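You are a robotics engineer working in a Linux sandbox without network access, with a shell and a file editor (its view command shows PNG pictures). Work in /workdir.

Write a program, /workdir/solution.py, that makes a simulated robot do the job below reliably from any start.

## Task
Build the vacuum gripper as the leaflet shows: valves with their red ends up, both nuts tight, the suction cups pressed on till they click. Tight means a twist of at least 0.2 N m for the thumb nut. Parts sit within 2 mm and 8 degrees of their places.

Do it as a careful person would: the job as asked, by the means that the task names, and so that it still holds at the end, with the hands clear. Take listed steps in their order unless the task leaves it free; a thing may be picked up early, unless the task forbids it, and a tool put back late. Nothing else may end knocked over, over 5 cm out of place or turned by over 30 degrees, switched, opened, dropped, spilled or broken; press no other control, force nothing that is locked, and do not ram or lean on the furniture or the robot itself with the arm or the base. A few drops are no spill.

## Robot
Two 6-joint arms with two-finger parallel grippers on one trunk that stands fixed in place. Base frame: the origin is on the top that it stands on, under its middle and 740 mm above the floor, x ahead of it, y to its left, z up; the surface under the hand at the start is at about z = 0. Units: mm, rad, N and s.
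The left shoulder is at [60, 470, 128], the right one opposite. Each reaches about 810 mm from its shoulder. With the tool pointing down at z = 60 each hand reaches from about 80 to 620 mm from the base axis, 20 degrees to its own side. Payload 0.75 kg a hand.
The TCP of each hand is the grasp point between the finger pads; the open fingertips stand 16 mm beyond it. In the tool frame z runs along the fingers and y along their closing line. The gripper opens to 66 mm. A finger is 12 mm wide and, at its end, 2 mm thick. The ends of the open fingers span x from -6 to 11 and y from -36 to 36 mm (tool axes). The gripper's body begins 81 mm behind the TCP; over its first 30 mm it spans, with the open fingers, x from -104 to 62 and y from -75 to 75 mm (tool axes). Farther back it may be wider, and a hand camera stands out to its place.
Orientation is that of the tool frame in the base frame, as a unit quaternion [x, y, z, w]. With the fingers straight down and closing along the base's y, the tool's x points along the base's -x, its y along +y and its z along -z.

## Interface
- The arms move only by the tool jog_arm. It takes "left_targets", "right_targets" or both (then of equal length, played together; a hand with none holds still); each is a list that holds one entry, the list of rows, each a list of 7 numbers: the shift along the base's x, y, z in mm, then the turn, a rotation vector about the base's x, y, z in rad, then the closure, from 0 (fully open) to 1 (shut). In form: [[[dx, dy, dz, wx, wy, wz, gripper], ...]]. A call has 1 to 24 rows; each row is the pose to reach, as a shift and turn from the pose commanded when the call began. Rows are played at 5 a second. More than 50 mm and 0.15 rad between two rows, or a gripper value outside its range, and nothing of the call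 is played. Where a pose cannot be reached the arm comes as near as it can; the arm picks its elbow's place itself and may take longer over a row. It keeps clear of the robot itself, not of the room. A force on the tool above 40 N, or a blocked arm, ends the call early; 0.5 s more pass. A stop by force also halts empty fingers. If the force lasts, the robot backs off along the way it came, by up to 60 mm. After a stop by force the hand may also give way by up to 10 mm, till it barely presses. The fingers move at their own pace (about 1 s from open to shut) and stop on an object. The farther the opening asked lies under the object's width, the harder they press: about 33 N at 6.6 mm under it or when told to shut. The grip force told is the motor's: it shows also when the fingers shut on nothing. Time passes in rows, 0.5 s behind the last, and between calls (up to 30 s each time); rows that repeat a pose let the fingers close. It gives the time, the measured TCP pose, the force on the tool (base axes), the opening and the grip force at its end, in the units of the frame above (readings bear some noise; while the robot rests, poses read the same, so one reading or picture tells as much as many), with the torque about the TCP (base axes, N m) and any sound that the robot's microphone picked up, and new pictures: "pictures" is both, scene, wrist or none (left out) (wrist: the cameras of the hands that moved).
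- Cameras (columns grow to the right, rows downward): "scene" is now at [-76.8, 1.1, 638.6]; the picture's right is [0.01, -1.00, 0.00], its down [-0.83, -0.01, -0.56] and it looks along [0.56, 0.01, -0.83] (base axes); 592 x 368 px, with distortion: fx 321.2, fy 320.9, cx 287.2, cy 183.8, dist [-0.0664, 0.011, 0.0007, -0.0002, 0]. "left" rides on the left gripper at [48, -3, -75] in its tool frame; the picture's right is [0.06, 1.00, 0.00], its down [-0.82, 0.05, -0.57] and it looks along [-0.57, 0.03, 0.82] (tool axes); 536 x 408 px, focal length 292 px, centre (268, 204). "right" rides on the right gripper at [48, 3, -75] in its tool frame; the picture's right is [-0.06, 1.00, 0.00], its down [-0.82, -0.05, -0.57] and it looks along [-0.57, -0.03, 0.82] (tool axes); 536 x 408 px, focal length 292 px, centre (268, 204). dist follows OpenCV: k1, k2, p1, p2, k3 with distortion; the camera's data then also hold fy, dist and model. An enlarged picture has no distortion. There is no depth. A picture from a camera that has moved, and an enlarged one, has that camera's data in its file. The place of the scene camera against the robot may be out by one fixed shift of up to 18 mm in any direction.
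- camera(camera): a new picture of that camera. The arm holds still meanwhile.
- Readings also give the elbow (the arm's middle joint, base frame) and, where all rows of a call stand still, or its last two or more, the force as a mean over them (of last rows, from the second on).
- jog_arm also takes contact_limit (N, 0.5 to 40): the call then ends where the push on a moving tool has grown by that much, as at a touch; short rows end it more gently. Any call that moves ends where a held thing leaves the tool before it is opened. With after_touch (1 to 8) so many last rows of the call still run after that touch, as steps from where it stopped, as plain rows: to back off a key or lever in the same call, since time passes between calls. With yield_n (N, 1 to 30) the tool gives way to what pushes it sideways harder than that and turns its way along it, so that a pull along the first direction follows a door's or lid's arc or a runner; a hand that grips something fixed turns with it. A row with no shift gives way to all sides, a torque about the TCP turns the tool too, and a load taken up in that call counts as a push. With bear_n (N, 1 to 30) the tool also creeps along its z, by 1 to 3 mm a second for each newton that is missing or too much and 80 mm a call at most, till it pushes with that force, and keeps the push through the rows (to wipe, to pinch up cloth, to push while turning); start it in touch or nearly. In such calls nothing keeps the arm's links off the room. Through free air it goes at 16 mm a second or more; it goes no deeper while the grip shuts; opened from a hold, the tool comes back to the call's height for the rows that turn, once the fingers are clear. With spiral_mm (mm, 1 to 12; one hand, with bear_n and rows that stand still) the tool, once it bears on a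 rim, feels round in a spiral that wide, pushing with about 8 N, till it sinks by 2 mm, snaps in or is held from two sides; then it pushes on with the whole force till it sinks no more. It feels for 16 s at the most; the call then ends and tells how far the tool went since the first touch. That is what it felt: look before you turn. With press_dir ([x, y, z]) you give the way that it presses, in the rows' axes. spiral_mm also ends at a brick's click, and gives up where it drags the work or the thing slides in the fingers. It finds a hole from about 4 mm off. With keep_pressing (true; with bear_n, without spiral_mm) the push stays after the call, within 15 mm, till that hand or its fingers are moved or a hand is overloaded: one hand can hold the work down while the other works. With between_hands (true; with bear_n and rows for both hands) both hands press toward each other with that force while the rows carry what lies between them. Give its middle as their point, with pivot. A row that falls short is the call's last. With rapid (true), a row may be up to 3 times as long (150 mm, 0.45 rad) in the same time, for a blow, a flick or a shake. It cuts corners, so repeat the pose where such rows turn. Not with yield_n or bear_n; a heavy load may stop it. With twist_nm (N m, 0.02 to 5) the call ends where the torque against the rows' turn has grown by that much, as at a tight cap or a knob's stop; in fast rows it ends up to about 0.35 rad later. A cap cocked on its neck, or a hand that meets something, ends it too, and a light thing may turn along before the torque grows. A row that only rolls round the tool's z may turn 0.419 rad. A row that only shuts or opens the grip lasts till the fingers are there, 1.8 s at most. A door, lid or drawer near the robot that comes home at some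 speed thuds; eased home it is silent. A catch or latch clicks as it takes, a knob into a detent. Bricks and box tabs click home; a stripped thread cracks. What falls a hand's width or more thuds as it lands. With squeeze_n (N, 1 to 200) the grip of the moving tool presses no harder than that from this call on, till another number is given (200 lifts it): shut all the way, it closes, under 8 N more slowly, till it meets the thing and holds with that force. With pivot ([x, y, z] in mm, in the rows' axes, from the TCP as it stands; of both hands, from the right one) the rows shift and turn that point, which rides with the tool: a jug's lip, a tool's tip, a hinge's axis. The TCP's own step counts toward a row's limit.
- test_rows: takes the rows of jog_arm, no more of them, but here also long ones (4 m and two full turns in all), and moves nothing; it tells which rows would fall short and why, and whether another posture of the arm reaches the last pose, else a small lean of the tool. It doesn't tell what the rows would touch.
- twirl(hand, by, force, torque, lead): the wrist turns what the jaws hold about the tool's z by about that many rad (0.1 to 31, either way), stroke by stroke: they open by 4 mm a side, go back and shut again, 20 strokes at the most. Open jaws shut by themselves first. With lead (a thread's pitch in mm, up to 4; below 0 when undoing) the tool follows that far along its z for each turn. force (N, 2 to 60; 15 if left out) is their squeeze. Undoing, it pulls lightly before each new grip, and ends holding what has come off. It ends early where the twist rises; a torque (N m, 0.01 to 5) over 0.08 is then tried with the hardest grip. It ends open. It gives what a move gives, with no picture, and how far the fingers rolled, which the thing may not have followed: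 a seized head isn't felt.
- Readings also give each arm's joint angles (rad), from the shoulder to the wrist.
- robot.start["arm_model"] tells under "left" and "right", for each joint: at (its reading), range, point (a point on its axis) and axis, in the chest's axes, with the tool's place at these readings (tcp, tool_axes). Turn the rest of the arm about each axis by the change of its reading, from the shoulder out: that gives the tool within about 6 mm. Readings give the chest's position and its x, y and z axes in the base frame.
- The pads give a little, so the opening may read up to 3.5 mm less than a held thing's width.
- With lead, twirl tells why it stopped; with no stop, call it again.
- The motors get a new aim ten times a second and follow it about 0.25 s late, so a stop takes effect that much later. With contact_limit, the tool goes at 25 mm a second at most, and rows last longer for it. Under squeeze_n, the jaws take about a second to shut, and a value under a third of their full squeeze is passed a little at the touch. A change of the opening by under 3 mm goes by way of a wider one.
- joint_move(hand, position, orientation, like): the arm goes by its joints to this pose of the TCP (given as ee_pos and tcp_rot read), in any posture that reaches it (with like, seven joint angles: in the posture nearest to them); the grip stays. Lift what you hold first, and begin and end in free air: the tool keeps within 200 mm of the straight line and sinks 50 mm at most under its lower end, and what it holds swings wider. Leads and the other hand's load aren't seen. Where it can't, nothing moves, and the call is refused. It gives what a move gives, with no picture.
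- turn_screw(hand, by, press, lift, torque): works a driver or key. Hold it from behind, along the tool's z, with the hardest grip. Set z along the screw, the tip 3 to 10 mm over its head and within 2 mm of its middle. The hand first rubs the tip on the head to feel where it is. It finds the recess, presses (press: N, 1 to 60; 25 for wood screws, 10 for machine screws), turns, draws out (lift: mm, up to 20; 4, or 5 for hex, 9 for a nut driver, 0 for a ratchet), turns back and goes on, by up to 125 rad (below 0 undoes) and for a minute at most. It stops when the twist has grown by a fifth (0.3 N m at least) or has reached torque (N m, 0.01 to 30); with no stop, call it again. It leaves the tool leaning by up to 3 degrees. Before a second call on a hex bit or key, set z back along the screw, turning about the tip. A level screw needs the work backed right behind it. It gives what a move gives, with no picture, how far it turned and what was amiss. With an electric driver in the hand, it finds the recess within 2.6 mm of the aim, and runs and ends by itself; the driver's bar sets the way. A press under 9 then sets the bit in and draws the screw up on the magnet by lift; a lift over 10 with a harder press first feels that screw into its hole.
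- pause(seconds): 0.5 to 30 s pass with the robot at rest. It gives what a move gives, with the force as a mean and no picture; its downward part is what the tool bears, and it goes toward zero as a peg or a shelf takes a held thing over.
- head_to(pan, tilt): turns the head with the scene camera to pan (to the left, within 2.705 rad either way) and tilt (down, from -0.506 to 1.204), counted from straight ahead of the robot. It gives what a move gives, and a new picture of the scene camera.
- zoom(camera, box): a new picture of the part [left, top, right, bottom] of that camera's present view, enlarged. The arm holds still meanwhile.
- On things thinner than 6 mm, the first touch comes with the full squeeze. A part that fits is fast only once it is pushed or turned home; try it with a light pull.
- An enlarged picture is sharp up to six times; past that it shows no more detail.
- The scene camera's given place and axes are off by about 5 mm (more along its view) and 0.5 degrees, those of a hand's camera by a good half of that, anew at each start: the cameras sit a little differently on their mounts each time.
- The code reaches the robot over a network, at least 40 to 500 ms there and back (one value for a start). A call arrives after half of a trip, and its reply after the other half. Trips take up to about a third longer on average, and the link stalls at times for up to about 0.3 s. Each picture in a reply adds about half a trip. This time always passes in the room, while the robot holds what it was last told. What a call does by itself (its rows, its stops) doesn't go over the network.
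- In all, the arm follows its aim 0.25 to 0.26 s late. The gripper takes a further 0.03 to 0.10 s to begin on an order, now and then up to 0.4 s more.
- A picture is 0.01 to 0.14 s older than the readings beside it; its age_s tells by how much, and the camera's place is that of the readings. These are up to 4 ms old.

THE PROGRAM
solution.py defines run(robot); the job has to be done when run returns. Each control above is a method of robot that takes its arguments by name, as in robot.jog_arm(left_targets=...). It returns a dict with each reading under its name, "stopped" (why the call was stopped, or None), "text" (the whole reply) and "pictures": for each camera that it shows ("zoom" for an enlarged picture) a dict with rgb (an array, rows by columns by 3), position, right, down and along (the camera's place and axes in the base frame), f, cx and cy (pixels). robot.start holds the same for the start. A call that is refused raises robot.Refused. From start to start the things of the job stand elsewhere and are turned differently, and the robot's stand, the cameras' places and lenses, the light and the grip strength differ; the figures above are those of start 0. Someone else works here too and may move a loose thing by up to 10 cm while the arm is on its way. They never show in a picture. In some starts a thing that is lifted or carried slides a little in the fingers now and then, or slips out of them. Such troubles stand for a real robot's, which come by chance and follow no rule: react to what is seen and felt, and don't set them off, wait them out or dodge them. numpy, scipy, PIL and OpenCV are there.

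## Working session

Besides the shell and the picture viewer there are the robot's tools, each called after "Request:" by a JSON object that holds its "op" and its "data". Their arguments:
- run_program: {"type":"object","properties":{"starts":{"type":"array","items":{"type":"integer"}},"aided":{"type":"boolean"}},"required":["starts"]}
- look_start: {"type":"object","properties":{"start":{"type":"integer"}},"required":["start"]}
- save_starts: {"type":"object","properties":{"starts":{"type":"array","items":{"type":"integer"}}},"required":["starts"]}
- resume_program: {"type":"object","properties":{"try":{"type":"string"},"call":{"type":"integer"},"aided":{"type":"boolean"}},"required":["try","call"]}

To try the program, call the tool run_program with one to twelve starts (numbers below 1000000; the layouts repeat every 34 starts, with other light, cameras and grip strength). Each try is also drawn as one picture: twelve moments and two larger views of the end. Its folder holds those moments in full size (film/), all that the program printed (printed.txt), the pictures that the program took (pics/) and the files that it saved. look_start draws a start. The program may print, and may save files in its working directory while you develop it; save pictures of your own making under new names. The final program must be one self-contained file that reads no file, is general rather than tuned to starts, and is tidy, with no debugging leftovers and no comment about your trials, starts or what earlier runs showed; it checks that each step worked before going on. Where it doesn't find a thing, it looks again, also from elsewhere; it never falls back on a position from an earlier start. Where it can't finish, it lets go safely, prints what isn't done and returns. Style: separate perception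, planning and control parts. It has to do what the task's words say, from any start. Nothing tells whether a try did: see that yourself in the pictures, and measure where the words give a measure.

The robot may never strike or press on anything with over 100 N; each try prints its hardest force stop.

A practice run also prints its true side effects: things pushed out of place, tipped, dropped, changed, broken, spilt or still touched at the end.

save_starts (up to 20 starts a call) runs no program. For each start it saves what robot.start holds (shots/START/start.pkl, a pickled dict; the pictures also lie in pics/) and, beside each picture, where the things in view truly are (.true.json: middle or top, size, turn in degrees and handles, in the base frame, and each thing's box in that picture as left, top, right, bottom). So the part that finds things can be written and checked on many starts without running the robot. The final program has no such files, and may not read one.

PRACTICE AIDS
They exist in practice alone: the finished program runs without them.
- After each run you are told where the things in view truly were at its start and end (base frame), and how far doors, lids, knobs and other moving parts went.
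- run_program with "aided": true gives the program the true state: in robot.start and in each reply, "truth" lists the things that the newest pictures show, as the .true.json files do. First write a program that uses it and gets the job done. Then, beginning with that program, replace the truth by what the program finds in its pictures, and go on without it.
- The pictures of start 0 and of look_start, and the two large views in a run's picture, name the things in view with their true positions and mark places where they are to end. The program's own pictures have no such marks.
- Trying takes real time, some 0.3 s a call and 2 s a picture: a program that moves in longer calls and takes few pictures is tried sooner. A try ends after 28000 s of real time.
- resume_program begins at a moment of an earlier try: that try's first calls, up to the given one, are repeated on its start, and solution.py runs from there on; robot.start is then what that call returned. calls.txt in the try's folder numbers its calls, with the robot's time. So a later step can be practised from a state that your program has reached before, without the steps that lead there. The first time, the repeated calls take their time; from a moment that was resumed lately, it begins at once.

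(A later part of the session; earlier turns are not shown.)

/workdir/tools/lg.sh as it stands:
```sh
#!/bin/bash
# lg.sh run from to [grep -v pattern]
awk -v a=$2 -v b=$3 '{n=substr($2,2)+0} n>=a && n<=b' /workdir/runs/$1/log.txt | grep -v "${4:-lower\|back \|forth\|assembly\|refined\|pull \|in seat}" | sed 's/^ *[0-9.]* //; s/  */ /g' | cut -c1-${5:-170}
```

Request:
{"op": "run_program", "data": {"starts": [4,10,11,12,7,17,18,2,5,6,8,13], "aided": true}}

```text
start 4: the program ran to its end; ended at 991 s after 688 calls; force stops 0; side effects: none; picture: runs/029_start4/film.png
truly, at the start (base frame, mm): gripper housing middle [201.0, -1.0, 24.0], turned 177.0 degrees; check valve middle [372.0, -24.0, 11.0], turned 55.0 degrees; check valve middle [357.0, 114.0, 11.0], turned 91.0 degrees; check valve middle [458.0, 142.0, 11.0], turned 95.0 degrees; check valve middle [359.0, 244.0, 11.0], turned 136.0 degrees; check valve middle [479.0, 25.0, 11.0], turned 80.0 degrees; check valve middle [459.0, 259.0, 11.0], turned -36.0 degrees; filter cartridge middle [322.0, 157.0, 11.0], turned -31.0 degrees; ejector cartridge middle [483.0, 334.0, 11.0], turned 53.0 degrees; fiber gasket middle [175.0, 244.0, 16.0], turned -91.0 degrees; cup plate middle [304.0, -305.0, 26.0], turned -91.0 degrees; thumb nut middle [490.0, -65.0, 10.0], turned 78.0 degrees; thumb nut middle [497.0, -215.0, 10.0], turned -27.0 degrees; large suction cup middle [484.0, -344.0, 18.0], turned 78.0 degrees; large suction cup middle [138.0, -263.0, 18.0], turned 62.0 degrees; large suction cup middle [416.0, -342.0, 18.0], turned -82.0 degrees
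truly, at the end (base frame, mm): gripper housing middle [197.0, 0.0, 24.0], turned 176.0 degrees; fiber gasket middle [198.0, 10.0, 32.0], turned 176.0 degrees; cup plate middle [197.0, 10.0, 45.0], turned -4.0 degrees; thumb nut middle [303.0, 3.0, 49.0], turned -125.0 degrees; thumb nut middle [93.0, 17.0, 49.0], turned -118.0 degrees; large suction cup middle [263.0, -27.0, 60.0], turned 143.0 degrees; large suction cup middle [127.0, -16.0, 60.0], turned 74.0 degrees; large suction cup middle [268.0, 37.0, 60.0], turned -25.0 degrees; large suction cup middle [132.0, 47.0, 60.0], turned 105.0 degrees; small suction cup middle [200.0, 42.0, 58.0], turned -145.0 degrees; small suction cup middle [195.0, -22.0, 58.0], turned 153.0 degrees; plate rest middle [303.0, -305.0, 7.0], turned -91.0 degrees; gasket rest middle [176.0, 244.0, 7.0], turned -91.0 degrees
Setback: test drop
Setback: the filter has slipped out of the left hand
Setback: test drop
Setback: the valve has slipped out of the right hand
Setback: test drop
Setback: the gasket has slipped out of the left hand
The gripper is built.

start 10: the program ran to its end; ended at 770 s after 504 calls; force stops 0; side effects: none; picture: runs/029_start10/film.png
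truly, at the start (base frame, mm): gripper housing middle [240.0, 69.0, 24.0], turned -99.0 degrees; check valve middle [432.0, 50.0, 11.0], turned -152.0 degrees; check valve middle [550.0, 371.0, 11.0], turned 148.0 degrees; check valve middle [438.0, 227.0, 11.0], turned 83.0 degrees; check valve middle [434.0, 90.0, 11.0], turned 116.0 degrees; check valve middle [519.0, 274.0, 11.0], turned 165.0 degrees; check valve middle [388.0, 233.0, 11.0], turned 44.0 degrees; filter cartridge middle [380.0, 503.0, 11.0], turned -158.0 degrees; ejector cartridge middle [429.0, 395.0, 11.0], turned 119.0 degrees; fiber gasket middle [270.0, 366.0, 16.0], turned -96.0 degrees; cup plate middle [167.0, -220.0, 20.0], turned 67.0 degrees; thumb nut middle [506.0, 190.0, 10.0], turned 90.0 degrees; thumb nut middle [365.0, -189.0, 10.0], turned 162.0 degrees; large suction cup middle [500.0, 17.0, 18.0], turned 11.0 degrees; large suction cup middle [575.0, -220.0, 18.0], turned 78.0 degrees; large suction cup middle [482.0, -96.0, 18.0], turned 112.0 degrees
truly, at the end (base frame, mm): gripper housing middle [240.0, 68.0, 24.0], turned -99.0 degrees; check valve middle [272.0, 132.0, 17.0], turned -116.0 degrees; check valve middle [412.0, 228.0, 7.0], turned 144.0 degrees; check valve middle [208.0, 142.0, 17.0], turned 90.0 degrees; check valve middle [188.0, 8.0, 17.0], turned 168.0 degrees; check valve middle [251.0, -2.0, 17.0], turned 128.0 degrees; check valve middle [198.0, 75.0, 17.0], turned 50.0 degrees; filter cartridge middle [236.0, 107.0, 17.0], turned -65.0 degrees; ejector cartridge middle [225.0, 33.0, 17.0], turned 81.0 degrees; fiber gasket middle [270.0, 366.0, 16.0], turned -96.0 degrees; cup plate middle [167.0, -220.0, 20.0], turned 67.0 degrees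; thumb nut middle [506.0, 190.0, 10.0], turned 90.0 degrees; thumb nut middle [365.0, -189.0, 10.0], turned 162.0 degrees; large suction cup middle [500.0, 17.0, 18.0], turned 11.0 degrees; large suction cup middle [575.0, -220.0, 18.0], turned 78.0 degrees; large suction cup middle [482.0, -96.0, 18.0], turned 112.0 degrees
Setback: test drop
Setback: the filter has slipped out of the left hand
Setback: the filter isn't where it was seen
Setback: the filter isn't where it was seen
Setback: the filter isn't where it was seen
Setback: the filter meets something before it is down
Setback: test drop
Setback: the valve has slipped out of the left hand
Not done: valve, gasket, cup plate, thumb nut, thumb nut, large cup, large cup, large cup, large cup, small cup, small cup

start 11: the program ran to its end; ended at 1256 s after 795 calls; force stops 0; side effects: none; picture: runs/029_start11/film.png
truly, at the start (base frame, mm): gripper housing middle [165.0, 66.0, 24.0], turned 84.0 degrees; check valve middle [491.0, 314.0, 11.0], turned -118.0 degrees; check valve middle [335.0, 161.0, 11.0], turned -12.0 degrees; check valve middle [427.0, 191.0, 11.0], turned 89.0 degrees; check valve middle [298.0, 145.0, 11.0], turned 148.0 degrees; check valve middle [445.0, -37.0, 11.0], turned 22.0 degrees; check valve middle [396.0, 115.0, 11.0], turned -166.0 degrees; filter cartridge middle [450.0, 83.0, 11.0], turned 84.0 degrees; ejector cartridge middle [622.0, 307.0, 11.0], turned -158.0 degrees; fiber gasket middle [279.0, 359.0, 16.0], turned -83.0 degrees; cup plate middle [157.0, -256.0, 21.0], turned 9.0 degrees; thumb nut middle [380.0, -87.0, 10.0], turned 150.0 degrees; thumb nut middle [384.0, 376.0, 10.0], turned 94.0 degrees; large suction cup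 middle [370.0, -332.0, 18.0], turned -173.0 degrees; large suction cup middle [423.0, -174.0, 18.0], turned -153.0 degrees; large suction cup middle [397.0, -19.0, 18.0], turned 97.0 degrees
truly, at the end (base frame, mm): gripper housing middle [165.0, 67.0, 24.0], turned 84.0 degrees; fiber gasket middle [176.0, 66.0, 32.0], turned -97.0 degrees; cup plate middle [175.0, 67.0, 45.0], turned 84.0 degrees; thumb nut middle [163.0, -38.0, 49.0], turned -1.0 degrees; thumb nut middle [187.0, 170.0, 49.0], turned -176.0 degrees; large suction cup middle [150.0, 138.0, 60.0], turned 106.0 degrees; large suction cup middle [136.0, 2.0, 60.0], turned -115.0 degrees; large suction cup middle [214.0, 131.0, 60.0], turned 90.0 degrees; large suction cup middle [200.0, -4.0, 60.0], turned -36.0 degrees; small suction cup middle [207.0, 63.0, 58.0], turned -70.0 degrees; small suction cup middle [143.0, 70.0, 58.0], turned 71.0 degrees; gasket rest middle [279.0, 359.0, 7.0], turned -83.0 degrees; plate rest middle [235.0, -225.0, 7.0], turned -90.0 degrees; parts carton middle [637.0, -490.0, 32.0], turned -87.0 degrees; parts bin middle [625.0, -490.0, 38.0], turned -89.0 degrees; parts carton middle [637.0, 490.0, 32.0], turned -90.0 degrees
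Setback: test drop
Setback: the valve has slipped out of the left hand
Setback: test drop
Setback: the gasket has slipped out of the left hand
Setback: test drop
Setback: the thumb nut has slipped out of the right hand
Setback: test drop
Setback: the large cup has slipped out of the right hand
The gripper is built.

start 12: the program ran to its end; ended at 934 s after 581 calls; force stops 0; side effects: none; picture: runs/029_start12/film.png
truly, at the start (base frame, mm): gripper housing middle [254.0, -42.0, 24.0], turned 15.0 degrees; check valve middle [451.0, 190.0, 11.0], turned 179.0 degrees; check valve middle [549.0, 286.0, 11.0], turned -105.0 degrees; check valve middle [392.0, 163.0, 11.0], turned 44.0 degrees; check valve middle [460.0, 96.0, 11.0], turned -67.0 degrees; check valve middle [435.0, 293.0, 11.0], turned -131.0 degrees; check valve middle [476.0, 236.0, 11.0], turned -50.0 degrees; filter cartridge middle [434.0, 241.0, 11.0], turned 109.0 degrees; ejector cartridge middle [307.0, 413.0, 11.0], turned 91.0 degrees; fiber gasket middle [282.0, 225.0, 16.0], turned -90.0 degrees; cup plate middle [163.0, -289.0, 21.0], turned 150.0 degrees; thumb nut middle [174.0, 113.0, 10.0], turned 160.0 degrees; thumb nut middle [489.0, -223.0, 10.0], turned -129.0 degrees; large suction cup middle [495.0, -137.0, 18.0], turned -81.0 degrees; large suction cup middle [401.0, -232.0, 18.0], turned 107.0 degrees; large suction cup middle [385.0, -457.0, 18.0], turned -146.0 degrees
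truly, at the end (base frame, mm): gripper housing middle [254.0, -40.0, 24.0], turned 13.0 degrees; fiber gasket middle [257.0, -50.0, 32.0], turned -166.0 degrees; cup plate middle [258.0, -50.0, 45.0], turned -167.0 degrees; thumb nut middle [155.0, -74.0, 49.0], turned -80.0 degrees; thumb nut middle [359.0, -26.0, 49.0], turned 23.0 degrees; large suction cup middle [184.0, -34.0, 60.0], turned -52.0 degrees; large suction cup middle [199.0, -97.0, 60.0], turned 150.0 degrees; large suction cup middle [331.0, -65.0, 60.0], turned -86.0 degrees; large suction cup middle [316.0, -3.0, 60.0], turned 98.0 degrees; small suction cup middle [265.0, -81.0, 58.0], turned 21.0 degrees; small suction cup middle [250.0, -19.0, 58.0], turned -29.0 degrees; plate rest middle [215.0, -283.0, 7.0], turned -79.0 degrees; gasket rest middle [282.0, 225.0, 7.0], turned -90.0 degrees
Setback: test drop
Setback: the ejector has slipped out of the left hand
Setback: test drop
Setback: the filter has slipped out of the left hand
Setback: test drop
Setback: the valve has slipped out of the left hand
Setback: test drop
Setback: the large cup has slipped out of the left hand
Setback: test drop
Setback: the small cup has slipped out of the right hand
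The gripper is built.

start 7: the program ran to its end; ended at 1143 s after 699 calls; force stops 0; side effects: none; picture: runs/029_start7/film.png
truly, at the start (base frame, mm): gripper housing middle [263.0, -39.0, 24.0], turned -108.0 degrees; check valve middle [408.0, 229.0, 11.0], turned 21.0 degrees; check valve middle [449.0, 100.0, 11.0], turned 92.0 degrees; check valve middle [401.0, 35.0, 11.0], turned 21.0 degrees; check valve middle [434.0, 165.0, 11.0], turned -124.0 degrees; check valve middle [442.0, 35.0, 11.0], turned -125.0 degrees; check valve middle [480.0, 214.0, 11.0], turned -129.0 degrees; filter cartridge middle [581.0, 298.0, 11.0], turned -121.0 degrees; ejector cartridge middle [429.0, 348.0, 11.0], turned -150.0 degrees; fiber gasket middle [285.0, 245.0, 16.0], turned -90.0 degrees; cup plate middle [299.0, -417.0, 26.0], turned 123.0 degrees; thumb nut middle [124.0, 107.0, 10.0], turned -117.0 degrees; thumb nut middle [482.0, -22.0, 10.0], turned 177.0 degrees; large suction cup middle [470.0, -167.0, 18.0], turned 0.0 degrees; large suction cup middle [482.0, -290.0, 18.0], turned 179.0 degrees; large suction cup middle [482.0, -85.0, 18.0], turned 46.0 degrees
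truly, at the end (base frame, mm): gripper housing middle [262.0, -41.0, 24.0], turned -108.0 degrees; fiber gasket middle [253.0, -38.0, 32.0], turned -108.0 degrees; cup plate middle [251.0, -38.0, 45.0], turned -108.0 degrees; thumb nut middle [285.0, 62.0, 49.0], turned 39.0 degrees; thumb nut middle [220.0, -137.0, 49.0], turned 5.0 degrees; large suction cup middle [200.0, -93.0, 60.0], turned 43.0 degrees; large suction cup middle [303.0, 16.0, 60.0], turned -139.0 degrees; large suction cup middle [260.0, -113.0, 60.0], turned 73.0 degrees; large suction cup middle [242.0, 36.0, 60.0], turned 127.0 degrees; small suction cup middle [282.0, -48.0, 58.0], turned -165.0 degrees; small suction cup middle [221.0, -28.0, 58.0], turned 109.0 degrees; plate rest middle [301.0, -321.0, 7.0], turned -85.0 degrees; gasket rest middle [285.0, 245.0, 7.0], turned -90.0 degrees
Setback: test drop
Setback: the filter has slipped out of the left hand
Setback: test drop
Setback: the thumb nut has slipped out of the right hand
Setback: the thumb nut isn't where it was seen
Setback: the thumb nut isn't where it was seen
Setback: the fingers don't get hold of the thumb nut
Setback: the fingers don't get hold of the thumb nut
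Setback: the fingers don't get hold of the thumb nut
The gripper is built.

start 17: the program ran to its end; ended at 1240 s after 750 calls; force stops 6, the hardest at 54 N; side effects: none; picture: runs/029_start17/film.png
truly, at the start (base frame, mm): gripper housing middle [234.0, 71.0, 24.0], turned -7.0 degrees; check valve middle [421.0, -181.0, 11.0], turned 103.0 degrees; check valve middle [492.0, 257.0, 11.0], turned -98.0 degrees; check valve middle [120.0, 270.0, 11.0], turned 150.0 degrees; check valve middle [69.0, 173.0, 11.0], turned 62.0 degrees; check valve middle [475.0, 70.0, 11.0], turned 67.0 degrees; check valve middle [515.0, -111.0, 11.0], turned 97.0 degrees; filter cartridge middle [543.0, 282.0, 11.0], turned -173.0 degrees; ejector cartridge middle [397.0, 67.0, 11.0], turned 11.0 degrees; fiber gasket middle [373.0, 328.0, 16.0], turned -96.0 degrees; cup plate middle [77.0, -246.0, 21.0], turned 139.0 degrees; thumb nut middle [288.0, -109.0, 10.0], turned 105.0 degrees; thumb nut middle [435.0, -3.0, 10.0], turned 36.0 degrees; large suction cup middle [586.0, -248.0, 18.0], turned 79.0 degrees; large suction cup middle [285.0, -279.0, 18.0], turned 127.0 degrees; large suction cup middle [601.0, -355.0, 18.0], turned 89.0 degrees
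truly, at the end (base frame, mm): gripper housing middle [234.0, 78.0, 24.0], turned -4.0 degrees; cup plate middle [233.0, 68.0, 45.0], turned 176.0 degrees; thumb nut middle [128.0, 76.0, 49.0], turned -120.0 degrees; thumb nut middle [338.0, 61.0, 49.0], turned 169.0 degrees; large suction cup middle [299.0, 32.0, 60.0], turned 26.0 degrees; large suction cup middle [168.0, 105.0, 60.0], turned 167.0 degrees; large suction cup middle [303.0, 96.0, 60.0], turned 165.0 degrees; large suction cup middle [163.0, 41.0, 60.0], turned -83.0 degrees; small suction cup middle [231.0, 36.0, 58.0], turned -50.0 degrees; small suction cup middle [287.0, 65.0, 51.0], turned 48.0 degrees; gasket rest middle [373.0, 328.0, 7.0], turned -96.0 degrees; plate rest middle [158.0, -259.0, 7.0], turned -111.0 degrees
Setback: test drop
Setback: the gasket has slipped out of the left hand
Setback: the assembly isn't where it was
Setback: the left arm was stopped: stopped in row 11 (left hand): the held thing left the tool; the commanded pose is now the measured one
Setback: the gasket has slipped out of the left hand
Setback: the fingers don't get hold of the gasket
Setback: the fingers don't get hold of the gasket
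Setback: test drop
Setback: the cup plate has slipped out of the right hand
Setback: the right arm was stopped: stopped in row 1 (right hand): the force on the tool passed its limit at 40 N (the readings are from after the stop); the commanded pose is now the measured one
Setback: test drop
Setback: the large cup has slipped out of the right hand
Setback: the right arm was stopped: stopped in row 23 (right hand): the held thing left the tool; the commanded pose is now the measured one
Setback: the small cup has slipped out of the right hand
Setback: the fingers don't get hold of the small cup
Setback: the left arm was stopped: stopped in row 5 (left hand): the force on the tool passed its limit at 50 N (the readings are from after the stop); the commanded pose is now the measured one
Setback: the left arm was stopped: stopped in row 4 (left hand): the force on the tool passed its limit at 47 N (the readings are from after the stop); the commanded pose is now the measured one
Setback: the fingers don't get hold of the small cup
Setback: the left arm was stopped: stopped in row 4 (left hand): the force on the tool passed its limit at 54 N (the readings are from after the stop); the commanded pose is now the measured one
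Setback: the fingers don't get hold of the small cup
Setback: the left arm was stopped: stopped in row 4 (left hand): the force on the tool passed its limit at 52 N (the readings are from after the stop); the commanded pose is now the measured one
Setback: the left arm was stopped: stopped in row 4 (left hand): the force on the tool passed its limit at 46 N (the readings are from after the stop); the commanded pose is now the measured one
Not done: small cup

start 18: the program ran to its end; ended at 441 s after 309 calls; force stops 0; side effects: none; picture: runs/029_start18/film.png
truly, at the start (base frame, mm): gripper housing middle [178.0, -9.0, 24.0], turned -107.0 degrees; check valve middle [372.0, -37.0, 11.0], turned 141.0 degrees; check valve middle [496.0, -91.0, 11.0], turned -53.0 degrees; check valve middle [454.0, 379.0, 11.0], turned 78.0 degrees; check valve middle [392.0, 389.0, 11.0], turned 149.0 degrees; check valve middle [349.0, 114.0, 11.0], turned -89.0 degrees; check valve middle [340.0, 286.0, 11.0], turned -24.0 degrees; filter cartridge middle [463.0, 306.0, 11.0], turned 5.0 degrees; ejector cartridge middle [339.0, 38.0, 11.0], turned 62.0 degrees; fiber gasket middle [211.0, 300.0, 16.0], turned -93.0 degrees; cup plate middle [268.0, -320.0, 26.0], turned -84.0 degrees; thumb nut middle [490.0, 88.0, 10.0], turned -62.0 degrees; thumb nut middle [412.0, 190.0, 10.0], turned 11.0 degrees; large suction cup middle [444.0, -325.0, 18.0], turned -3.0 degrees; large suction cup middle [461.0, -228.0, 18.0], turned -158.0 degrees; large suction cup middle [415.0, -394.0, 18.0], turned -52.0 degrees
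truly, at the end (base frame, mm): gripper housing middle [178.0, -9.0, 24.0], turned -106.0 degrees; check valve middle [119.0, -63.0, 17.0], turned 153.0 degrees; check valve middle [179.0, -80.0, 17.0], turned 64.0 degrees; check valve middle [137.0, 3.0, 17.0], turned 61.0 degrees; check valve middle [157.0, 69.0, 17.0], turned 132.0 degrees; check valve middle [218.0, 50.0, 17.0], turned -61.0 degrees; check valve middle [198.0, -15.0, 17.0], turned -10.0 degrees; filter cartridge middle [179.0, 31.0, 17.0], turned -42.0 degrees; ejector cartridge middle [157.0, -42.0, 17.0], turned 74.0 degrees; fiber gasket middle [227.0, 87.0, 32.0], turned -106.0 degrees; cup plate middle [268.0, -320.0, 26.0], turned -84.0 degrees; thumb nut middle [490.0, 88.0, 10.0], turned -62.0 degrees; thumb nut middle [412.0, 190.0, 10.0], turned 11.0 degrees; large suction cup middle [444.0, -325.0, 18.0], turned -3.0 degrees; large suction cup middle [461.0, -228.0, 18.0], turned -158.0 degrees; large suction cup middle [415.0, -394.0, 18.0], turned -52.0 degrees
Setback: test drop
Setback: the gasket has slipped out of the left hand
Setback: the fingers don't get hold of the gasket
Setback: the fingers don't get hold of the gasket
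Setback: the fingers don't get hold of the gasket
Setback: the fingers don't get hold of the gasket
Setback: the fingers don't get hold of the gasket
Setback: the fingers don't get hold of the gasket
Setback: no hand can take the gasket where it is
Not done: gasket, cup plate, thumb nut, thumb nut, large cup, large cup, large cup, large cup, small cup, small cup

start 2: the program ran to its end; ended at 1103 s after 670 calls; force stops 0; side effects: none; picture: runs/029_start2/film.png
truly, at the start (base frame, mm): gripper housing middle [277.0, -30.0, 24.0], turned -90.0 degrees; check valve middle [502.0, 9.0, 11.0], turned 70.0 degrees; check valve middle [399.0, 183.0, 11.0], turned 162.0 degrees; check valve middle [433.0, 221.0, 11.0], turned -59.0 degrees; check valve middle [374.0, 259.0, 11.0], turned 151.0 degrees; check valve middle [464.0, -12.0, 11.0], turned 107.0 degrees; check valve middle [514.0, 267.0, 11.0], turned -123.0 degrees; filter cartridge middle [334.0, 122.0, 11.0], turned 92.0 degrees; ejector cartridge middle [399.0, -33.0, 11.0], turned 0.0 degrees; fiber gasket middle [209.0, 267.0, 16.0], turned -70.0 degrees; cup plate middle [140.0, -280.0, 22.0], turned 5.0 degrees; thumb nut middle [453.0, 84.0, 10.0], turned 58.0 degrees; thumb nut middle [390.0, -323.0, 10.0], turned -11.0 degrees; large suction cup middle [480.0, -192.0, 18.0], turned 169.0 degrees; large suction cup middle [371.0, -203.0, 18.0], turned 122.0 degrees; large suction cup middle [495.0, -258.0, 18.0], turned 14.0 degrees
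truly, at the end (base frame, mm): gripper housing middle [275.0, -32.0, 24.0], turned -90.0 degrees; fiber gasket middle [266.0, -33.0, 32.0], turned 89.0 degrees; cup plate middle [264.0, -33.0, 45.0], turned 89.0 degrees; thumb nut middle [266.0, 73.0, 49.0], turned -175.0 degrees; thumb nut middle [264.0, -137.0, 49.0], turned -102.0 degrees; large suction cup middle [297.0, 35.0, 60.0], turned 168.0 degrees; large suction cup middle [233.0, 35.0, 60.0], turned 137.0 degrees; large suction cup middle [296.0, -101.0, 60.0], turned -107.0 degrees; large suction cup middle [232.0, -101.0, 60.0], turned -148.0 degrees; small suction cup middle [296.0, -33.0, 58.0], turned 176.0 degrees; small suction cup middle [232.0, -33.0, 58.0], turned 137.0 degrees; plate rest middle [235.0, -355.0, 7.0], turned -91.0 degrees; gasket rest middle [209.0, 267.0, 7.0], turned -70.0 degrees
Setback: test drop
Setback: the ejector has slipped out of the right hand
Setback: the filter isn't where it was seen
Setback: test drop
Setback: the filter has slipped out of the left hand
Setback: test drop
Setback: the gasket has slipped out of the left hand
Setback: test drop
Setback: the thumb nut has slipped out of the right hand
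Setback: test drop
Setback: the large cup has slipped out of the right hand
The gripper is built.

start 5: the program ran to its end; ended at 1216 s after 650 calls; force stops 0; side effects: none; picture: runs/029_start5/film.png
truly, at the start (base frame, mm): gripper housing middle [240.0, 10.0, 24.0], turned -90.0 degrees; check valve middle [422.0, -63.0, 11.0], turned -22.0 degrees; check valve middle [425.0, 99.0, 11.0], turned 174.0 degrees; check valve middle [101.0, 128.0, 11.0], turned -25.0 degrees; check valve middle [391.0, 211.0, 11.0], turned 38.0 degrees; check valve middle [414.0, 438.0, 11.0], turned 175.0 degrees; check valve middle [421.0, 339.0, 11.0], turned 99.0 degrees; filter cartridge middle [436.0, 146.0, 11.0], turned -43.0 degrees; ejector cartridge middle [407.0, 297.0, 11.0], turned -98.0 degrees; fiber gasket middle [241.0, 270.0, 16.0], turned -92.0 degrees; cup plate middle [252.0, -266.0, 26.0], turned -87.0 degrees; thumb nut middle [436.0, 198.0, 10.0], turned -110.0 degrees; thumb nut middle [82.0, -74.0, 10.0], turned -105.0 degrees; large suction cup middle [362.0, -314.0, 18.0], turned -22.0 degrees; large suction cup middle [490.0, -302.0, 18.0], turned -159.0 degrees; large suction cup middle [354.0, 64.0, 18.0], turned -29.0 degrees
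truly, at the end (base frame, mm): gripper housing middle [240.0, 9.0, 24.0], turned -90.0 degrees; fiber gasket middle [230.0, 9.0, 32.0], turned -90.0 degrees; cup plate middle [229.0, 9.0, 45.0], turned -90.0 degrees; thumb nut middle [230.0, 114.0, 49.0], turned -177.0 degrees; thumb nut middle [230.0, -96.0, 49.0], turned -4.0 degrees; large suction cup middle [197.0, 77.0, 60.0], turned 39.0 degrees; large suction cup middle [261.0, -59.0, 60.0], turned -113.0 degrees; large suction cup middle [261.0, 77.0, 60.0], turned -13.0 degrees; large suction cup middle [197.0, -59.0, 60.0], turned 167.0 degrees; small suction cup middle [261.0, 9.0, 58.0], turned -79.0 degrees; small suction cup middle [197.0, 9.0, 58.0], turned 107.0 degrees; plate rest middle [252.0, -266.0, 7.0], turned -87.0 degrees; gasket rest middle [241.0, 270.0, 7.0], turned -92.0 degrees; parts carton middle [637.0, 440.0, 32.0], turned -90.0 degrees; parts bin middle [625.0, 440.0, 38.0], turned -92.0 degrees; parts carton middle [637.0, -540.0, 32.0], turned -87.0 degrees
Setback: the valve isn't where it was seen
Setback: test drop
Setback: the valve has slipped out of the left hand
Setback: test drop
Setback: the thumb nut has slipped out of the left hand
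Setback: test drop
Setback: the small cup has slipped out of the right hand
The gripper is built.

start 6: the program ran to its end; ended at 979 s after 550 calls; force stops 0; side effects: none; picture: runs/029_start6/film.png
truly, at the start (base frame, mm): gripper housing middle [245.0, -42.0, 24.0], turned 65.0 degrees; check valve middle [394.0, -141.0, 11.0], turned 81.0 degrees; check valve middle [128.0, 188.0, 11.0], turned 27.0 degrees; check valve middle [439.0, 223.0, 11.0], turned -104.0 degrees; check valve middle [476.0, -21.0, 11.0], turned 103.0 degrees; check valve middle [403.0, 92.0, 11.0], turned -32.0 degrees; check valve middle [512.0, 173.0, 11.0], turned 126.0 degrees; filter cartridge middle [440.0, 347.0, 11.0], turned 150.0 degrees; ejector cartridge middle [392.0, 207.0, 11.0], turned 94.0 degrees; fiber gasket middle [288.0, 240.0, 16.0], turned -92.0 degrees; cup plate middle [322.0, -348.0, 26.0], turned -77.0 degrees; thumb nut middle [495.0, 27.0, 10.0], turned 135.0 degrees; thumb nut middle [386.0, 161.0, 10.0], turned -18.0 degrees; large suction cup middle [469.0, -343.0, 18.0], turned -83.0 degrees; large suction cup middle [403.0, -1.0, 18.0], turned -3.0 degrees; large suction cup middle [425.0, -68.0, 18.0], turned 5.0 degrees
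truly, at the end (base frame, mm): gripper housing middle [244.0, -43.0, 24.0], turned 64.0 degrees; fiber gasket middle [254.0, -47.0, 32.0], turned -116.0 degrees; cup plate middle [253.0, -48.0, 45.0], turned -116.0 degrees; thumb nut middle [208.0, -142.0, 49.0], turned -164.0 degrees; thumb nut middle [299.0, 47.0, 49.0], turned 93.0 degrees; large suction cup middle [195.0, -95.0, 60.0], turned -35.0 degrees; large suction cup middle [311.0, 0.0, 60.0], turned -14.0 degrees; large suction cup middle [253.0, 27.0, 60.0], turned 24.0 degrees; large suction cup middle [252.0, -123.0, 60.0], turned 128.0 degrees; small suction cup middle [282.0, -62.0, 58.0], turned 111.0 degrees; small suction cup middle [224.0, -34.0, 58.0], turned 111.0 degrees; plate rest middle [321.0, -348.0, 7.0], turned -77.0 degrees; gasket rest middle [288.0, 240.0, 7.0], turned -92.0 degrees
Setback: test drop
Setback: the cup plate has slipped out of the right hand
The gripper is built.

start 8: the program ran to its end; ended at 707 s after 489 calls; force stops 0; side effects: none; picture: runs/029_start8/film.png
truly, at the start (base frame, mm): gripper housing middle [204.0, -43.0, 24.0], turned 115.0 degrees; check valve middle [531.0, 307.0, 11.0], turned 41.0 degrees; check valve middle [388.0, 89.0, 11.0], turned 16.0 degrees; check valve middle [375.0, -53.0, 11.0], turned -158.0 degrees; check valve middle [465.0, 189.0, 11.0], turned -41.0 degrees; check valve middle [417.0, 0.0, 11.0], turned 51.0 degrees; check valve middle [349.0, -125.0, 11.0], turned -119.0 degrees; filter cartridge middle [429.0, 47.0, 11.0], turned 97.0 degrees; ejector cartridge middle [325.0, 157.0, 11.0], turned -36.0 degrees; fiber gasket middle [196.0, 269.0, 16.0], turned -108.0 degrees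; cup plate middle [235.0, -340.0, 26.0], turned -98.0 degrees; thumb nut middle [510.0, -17.0, 10.0], turned -92.0 degrees; thumb nut middle [428.0, 245.0, 10.0], turned -167.0 degrees; large suction cup middle [389.0, -352.0, 18.0], turned -104.0 degrees; large suction cup middle [446.0, -88.0, 18.0], turned 53.0 degrees; large suction cup middle [465.0, -191.0, 18.0], turned -25.0 degrees
truly, at the end (base frame, mm): gripper housing middle [204.0, -43.0, 24.0], turned 115.0 degrees; check valve middle [243.0, -25.0, 17.0], turned -99.0 degrees; check valve middle [214.0, 37.0, 17.0], turned -5.0 degrees; check valve middle [88.0, -152.0, 7.0], turned -125.0 degrees; check valve middle [156.0, 9.0, 17.0], turned -167.0 degrees; check valve middle [185.0, -53.0, 17.0], turned 31.0 degrees; check valve middle [270.0, -88.0, 17.0], turned -110.0 degrees; filter cartridge middle [229.0, -74.0, 17.0], turned -169.0 degrees; ejector cartridge middle [198.0, -4.0, 17.0], turned -65.0 degrees; fiber gasket middle [196.0, 269.0, 16.0], turned -108.0 degrees; cup plate middle [235.0, -340.0, 26.0], turned -98.0 degrees; thumb nut middle [510.0, -17.0, 10.0], turned -92.0 degrees; thumb nut middle [428.0, 245.0, 10.0], turned -167.0 degrees; large suction cup middle [389.0, -352.0, 18.0], turned -104.0 degrees; large suction cup middle [446.0, -88.0, 18.0], turned 53.0 degrees; large suction cup middle [465.0, -191.0, 18.0], turned -25.0 degrees
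Setback: test drop
Setback: the filter has slipped out of the left hand
Setback: test drop
Setback: the valve has slipped out of the right hand
Not done: valve, gasket, cup plate, thumb nut, thumb nut, large cup, large cup, large cup, large cup, small cup, small cup

start 13: the program ran to its end; ended at 1867 s after 1242 calls; force stops 0; side effects: none; picture: runs/029_start13/film.png
truly, at the start (base frame, mm): gripper housing middle [223.0, -52.0, 24.0], turned -173.0 degrees; check valve middle [474.0, 198.0, 11.0], turned 112.0 degrees; check valve middle [433.0, 357.0, 11.0], turned -146.0 degrees; check valve middle [287.0, 63.0, 11.0], turned 103.0 degrees; check valve middle [354.0, 106.0, 11.0], turned 103.0 degrees; check valve middle [509.0, 155.0, 11.0], turned -21.0 degrees; check valve middle [408.0, 203.0, 11.0], turned 61.0 degrees; filter cartridge middle [421.0, 144.0, 11.0], turned 96.0 degrees; ejector cartridge middle [338.0, 68.0, 11.0], turned -84.0 degrees; fiber gasket middle [293.0, 281.0, 16.0], turned -88.0 degrees; cup plate middle [230.0, -306.0, 24.0], turned -123.0 degrees; thumb nut middle [165.0, 160.0, 10.0], turned 61.0 degrees; thumb nut middle [441.0, -280.0, 10.0], turned -94.0 degrees; large suction cup middle [413.0, -125.0, 18.0], turned 22.0 degrees; large suction cup middle [486.0, 22.0, 18.0], turned 109.0 degrees; large suction cup middle [424.0, -58.0, 18.0], turned 180.0 degrees
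truly, at the end (base frame, mm): gripper housing middle [221.0, -54.0, 24.0], turned -174.0 degrees; fiber gasket middle [221.0, -44.0, 32.0], turned -174.0 degrees; cup plate middle [220.0, -45.0, 45.0], turned 6.0 degrees; thumb nut middle [115.0, -55.0, 49.0], turned -166.0 degrees; thumb nut middle [324.0, -34.0, 49.0], turned 34.0 degrees; large suction cup middle [295.0, -38.0, 55.0], turned 69.0 degrees; large suction cup middle [149.0, -20.0, 60.0], turned 69.0 degrees; large suction cup middle [284.0, -6.0, 60.0], turned -160.0 degrees; large suction cup middle [291.0, -70.0, 61.0], turned -114.0 degrees; small suction cup middle [459.0, -335.0, 16.0], turned -92.0 degrees; small suction cup middle [517.0, -379.0, 16.0], turned 61.0 degrees; plate rest middle [290.0, -338.0, 7.0], turned -98.0 degrees; gasket rest middle [293.0, 281.0, 7.0], turned -88.0 degrees
Setback: test drop
Setback: the ejector has slipped out of the left hand
Setback: test drop
Setback: the valve has slipped out of the right hand
Setback: test drop
Setback: the cup plate has slipped out of the right hand
Setback: test drop
Setback: the large cup has slipped out of the right hand
Setback: the large cup isn't in its place
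Setback: the large cup isn't in its place
Setback: the fingers don't get hold of the large cup
Setback: the large cup is nowhere to be seen
Setback: the large cup is nowhere to be seen
Setback: the large cup is nowhere to be seen
Setback: the large cup is nowhere to be seen
Setback: the large cup is nowhere to be seen
Setback: the large cup is nowhere to be seen
Setback: the large cup is nowhere to be seen
Setback: the large cup is nowhere to be seen
Not done: large cup, small cup, small cup
```

```bash
cd /workdir
grep -n "DROPPED" runs/029_start10/log.txt runs/029_start8/log.txt; tools/lg.sh 029_start10 250 400 | head -70
```

```text
runs/029_start10/log.txt:25: 113.1 #62 DROPPED filter [235. 105.  88.] 15 17
runs/029_start10/log.txt:146: 426.5 #256 DROPPED valve [516. 378.  87.] 5 21
runs/029_start8/log.txt:24: 103.3 #63 DROPPED filter [227. -76.  88.] 10 12
runs/029_start8/log.txt:72: 222.6 #144 DROPPED valve [292. -77.  89.] 7 10
#252 gripped 13.7 [ 0.8 -0.88 0.17]
#252 DELIVER valve seat [262. 64. 6.] lean 0 tool 0 1
#256 DROPPED valve [516. 378. 87.] 5 21
#256 SETBACK test drop [('check valve', [500.0, 448.0, 11.0], 180)]
#256 LOST valve [484.55 317.18 111.99]
#262 stand [191.21 95.39] [ 271.26 -235.32 -0.02] 160 233
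#262 survey gas98 cup98 lar98 lar97 lar97 lar96 sma88 sma82 thu86 thu81 val(lying)64 1 4
#264 FETCH valve left tilt 142 15 7.0 upside down [502. 447. 10.] seat [ 0. 32.]
#266 seen [-0.93 0.4 -0.88 0.88 0.09 -0. ] upside down 0.75
#269 gripped 13.9 [ 0.26 -0.68 -0.02]
#269 DELIVER valve bench [446. 384. 8.] lean 90 tool 52 1
#272 held valve [ 0.21 0.12 -0.55] [ 0.01 -1.52 0.01] 28 28 0.9
#283 FETCH valve left tilt 90 22 7.0 lying [442. 375. 6.] seat [ 0. 32.]
#285 seen [ 0.04 -0.45 -0.51 0.12 0.08 0.4 ] lying 0.99
#289 gripped 21.1 [0.78 0.32 0.37]
#289 DELIVER valve bench [443. 385. 8.] lean 90 tool 0 1
#291 held valve [-0.81 0. -0.21] [-0.01 -0.03 0.02] 38 39 1.06
#299 FETCH valve left tilt 90 22 7.0 lying [437. 376. 6.] seat [ 0. 32.]
#301 seen [-0.08 -0.22 -0.48 0.09 0.06 -0.27] lying 0.98
#304 gripped 21.1 [-0. 0.6 -0.11]
#304 DELIVER valve bench [443. 385. 8.] lean 90 tool 0 1
#306 held valve [-0.39 -0. -1.18] [ 0. 0.1 -0. ] 38 38 1.07
#315 FETCH valve left tilt 90 22 7.0 lying [441. 375. 6.] seat [ 0. 32.]
#317 seen [-0.26 -0.42 -0.69 0.03 0.07 -0.91] lying 0.99
#320 gripped 21.1 [-0.7 -0.75 -0.36]
#320 DELIVER valve bench [443. 385. 8.] lean 90 tool 0 1
#322 held valve [-1.04 0. -0.19] [ 0.01 -0.02 -0.02] 37 37 1.08
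#332 FETCH valve left tilt 90 22 7.0 lying [440. 376. 6.] seat [ 0. 32.]
#334 seen [ 0.34 -0.42 -0.6 0.05 0.12 -0.41] lying 0.99
#338 gripped 21.1 [ 0.15 -0.64 -0.22]
#338 DELIVER valve bench [421. 234. 8.] lean 90 tool 0 1
#340 held valve [-0.57 0. -0.47] [ 0.01 0.01 -0.02] 37 37 1.08
#349 FETCH valve left tilt 90 22 7.0 lying [414. 225. 6.] seat [ 0. 32.]
#351 seen [-0.31 0.02 -0.79 0.08 0.09 0.36] lying 0.99
#354 gripped 21.1 [ 0.21 -1.13 0.15]
#354 DELIVER valve bench [421. 234. 8.] lean 90 tool 0 1
#356 held valve [-0.58 0. -0.3 ] [-0.01 -0. 0.02] 37 37 1.08
#365 FETCH valve left tilt 90 22 7.0 lying [415. 227. 6.] seat [ 0. 32.]
#367 seen [-0.06 -0.07 -0.54 -0. 0.11 -0.25] lying 0.97
#373 gripped 21.1 [ 1.21 -0.3 0.04]
#373 DELIVER valve bench [421. 234. 8.] lean 90 tool 0 1
#375 held valve [-0.66 -0.01 -0.64] [0. 0.04 0. ] 39 39 1.08
#385 FETCH valve left tilt 90 22 7.0 lying [416. 226. 6.] seat [ 0. 32.]
#387 seen [ 0.29 -0.13 -0.73 -0.12 0.24 -0.1 ] lying 0.98
#394 gripped 21.1 [ 1.24 -1.19 -0.02]
#394 DELIVER valve bench [421. 234. 8.] lean 90 tool 0 1
#396 held valve [1.03 0.17 0.26] [-0.01 0. 0.02] 45 45 1.08
```

```bash
cd /workdir && tools/lg.sh 029_start8 215 340 | head -60
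```

```text
#215 seen [ 1.75 1.01 -1.04 0.02 -0.04 -0.01] upright 0.8
#220 gripped 13.7 [ 0.46 -0.27 0.03]
#220 DELIVER valve seat [272. -89. 6.] lean 0 tool 0 1
#222 held valve [-0.16 0.02 -0.19] [-0.02 -0.5 0. ] 39 46 0.98
#230 seated True ('check val', [-4.0, -0.9, 0.0], 0)
#230 FETCH valve right tilt 90 22 7.0 lying [ 88. -124. 6.] seat [-68. 32.]
#232 seen [ 0.94 -1.11 -1.13 -0.04 0.18 0.13] lying 0.96
#236 gripped 20.9 [-0.82 0.92 -0.01]
#236 DELIVER valve bench [ 81. -144. 8.] lean 90 tool 0 1
#238 held valve [-0.73 0. -0.14] [ 0. 0.01 -0.01] 38 38 1.06
#247 FETCH valve right tilt 90 15 7.0 lying [ 89. -150. 6.] seat [-68. 32.]
#249 seen [-1.45 -1.23 -1.25 -0.07 -0.09 -0.52] lying 0.99
#255 gripped 13.7 [ 0.23 -0.08 0.18]
#255 DELIVER valve bench [ 81. -144. 8.] lean 90 tool 0 1
#257 held valve [ 0.32 -0.06 -0.87] [0. 0.36 0. ] 40 40 1.04
#266 FETCH valve right tilt 90 15 7.0 lying [ 91. -152. 6.] seat [-68. 32.]
#268 seen [-1.33 0.68 -1.3 -0.05 -0.02 -1.54] lying 1.0
#271 gripped 13.7 [ 0.98 -0.99 0.17]
#271 DELIVER valve bench [ 81. -144. 8.] lean 90 tool 0 1
#273 held valve [-0.42 -0.07 -1.42] [0. 0.14 0. ] 36 37 1.03
#283 FETCH valve right tilt 90 15 7.0 lying [ 90. -151. 6.] seat [-68. 32.]
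#285 seen [-1.07 -0.21 -1.16 -0.12 -0.18 -1.26] lying 1.0
#288 gripped 13.7 [ 1.3 -0.14 -0.2 ]
#288 DELIVER valve bench [ 81. -144. 8.] lean 90 tool 0 1
#290 held valve [ 0.2 -0.08 -1.17] [-0. 0.53 -0.01] 42 42 1.05
#299 FETCH valve right tilt 90 15 7.0 lying [ 91. -151. 6.] seat [-68. 32.]
#301 seen [-1.03 0.36 -1.2 -0.1 -0.11 -1.18] lying 1.0
#304 gripped 13.7 [0.25 0.53 0.01]
#304 DELIVER valve bench [ 81. -144. 8.] lean 90 tool 0 1
#306 held valve [-0.32 -0.04 -1.7 ] [0. 0.06 0. ] 36 36 1.05
#315 FETCH valve right tilt 90 15 7.0 lying [ 91. -150. 6.] seat [-68. 32.]
#317 seen [-1.08 0.4 -1.31 -0.06 0.01 -1.21] lying 1.0
#322 gripped 13.7 [ 0.92 -0.61 0.05]
#322 DELIVER valve bench [ 81. -144. 8.] lean 90 tool 0 1
#324 held valve [-0.49 -0.05 -1.58] [-0. -0.01 0. ] 36 36 1.05
#334 FETCH valve right tilt 90 15 7.0 lying [ 92. -149. 6.] seat [-68. 32.]
#336 seen [-1.3 -0.18 -1.44 -0.08 -0.1 -0.85] lying 0.99
#340 gripped 13.7 [-0.06 -1. -0.02]
#340 DELIVER valve bench [ 81. -144. 8.] lean 90 tool 0 1
```

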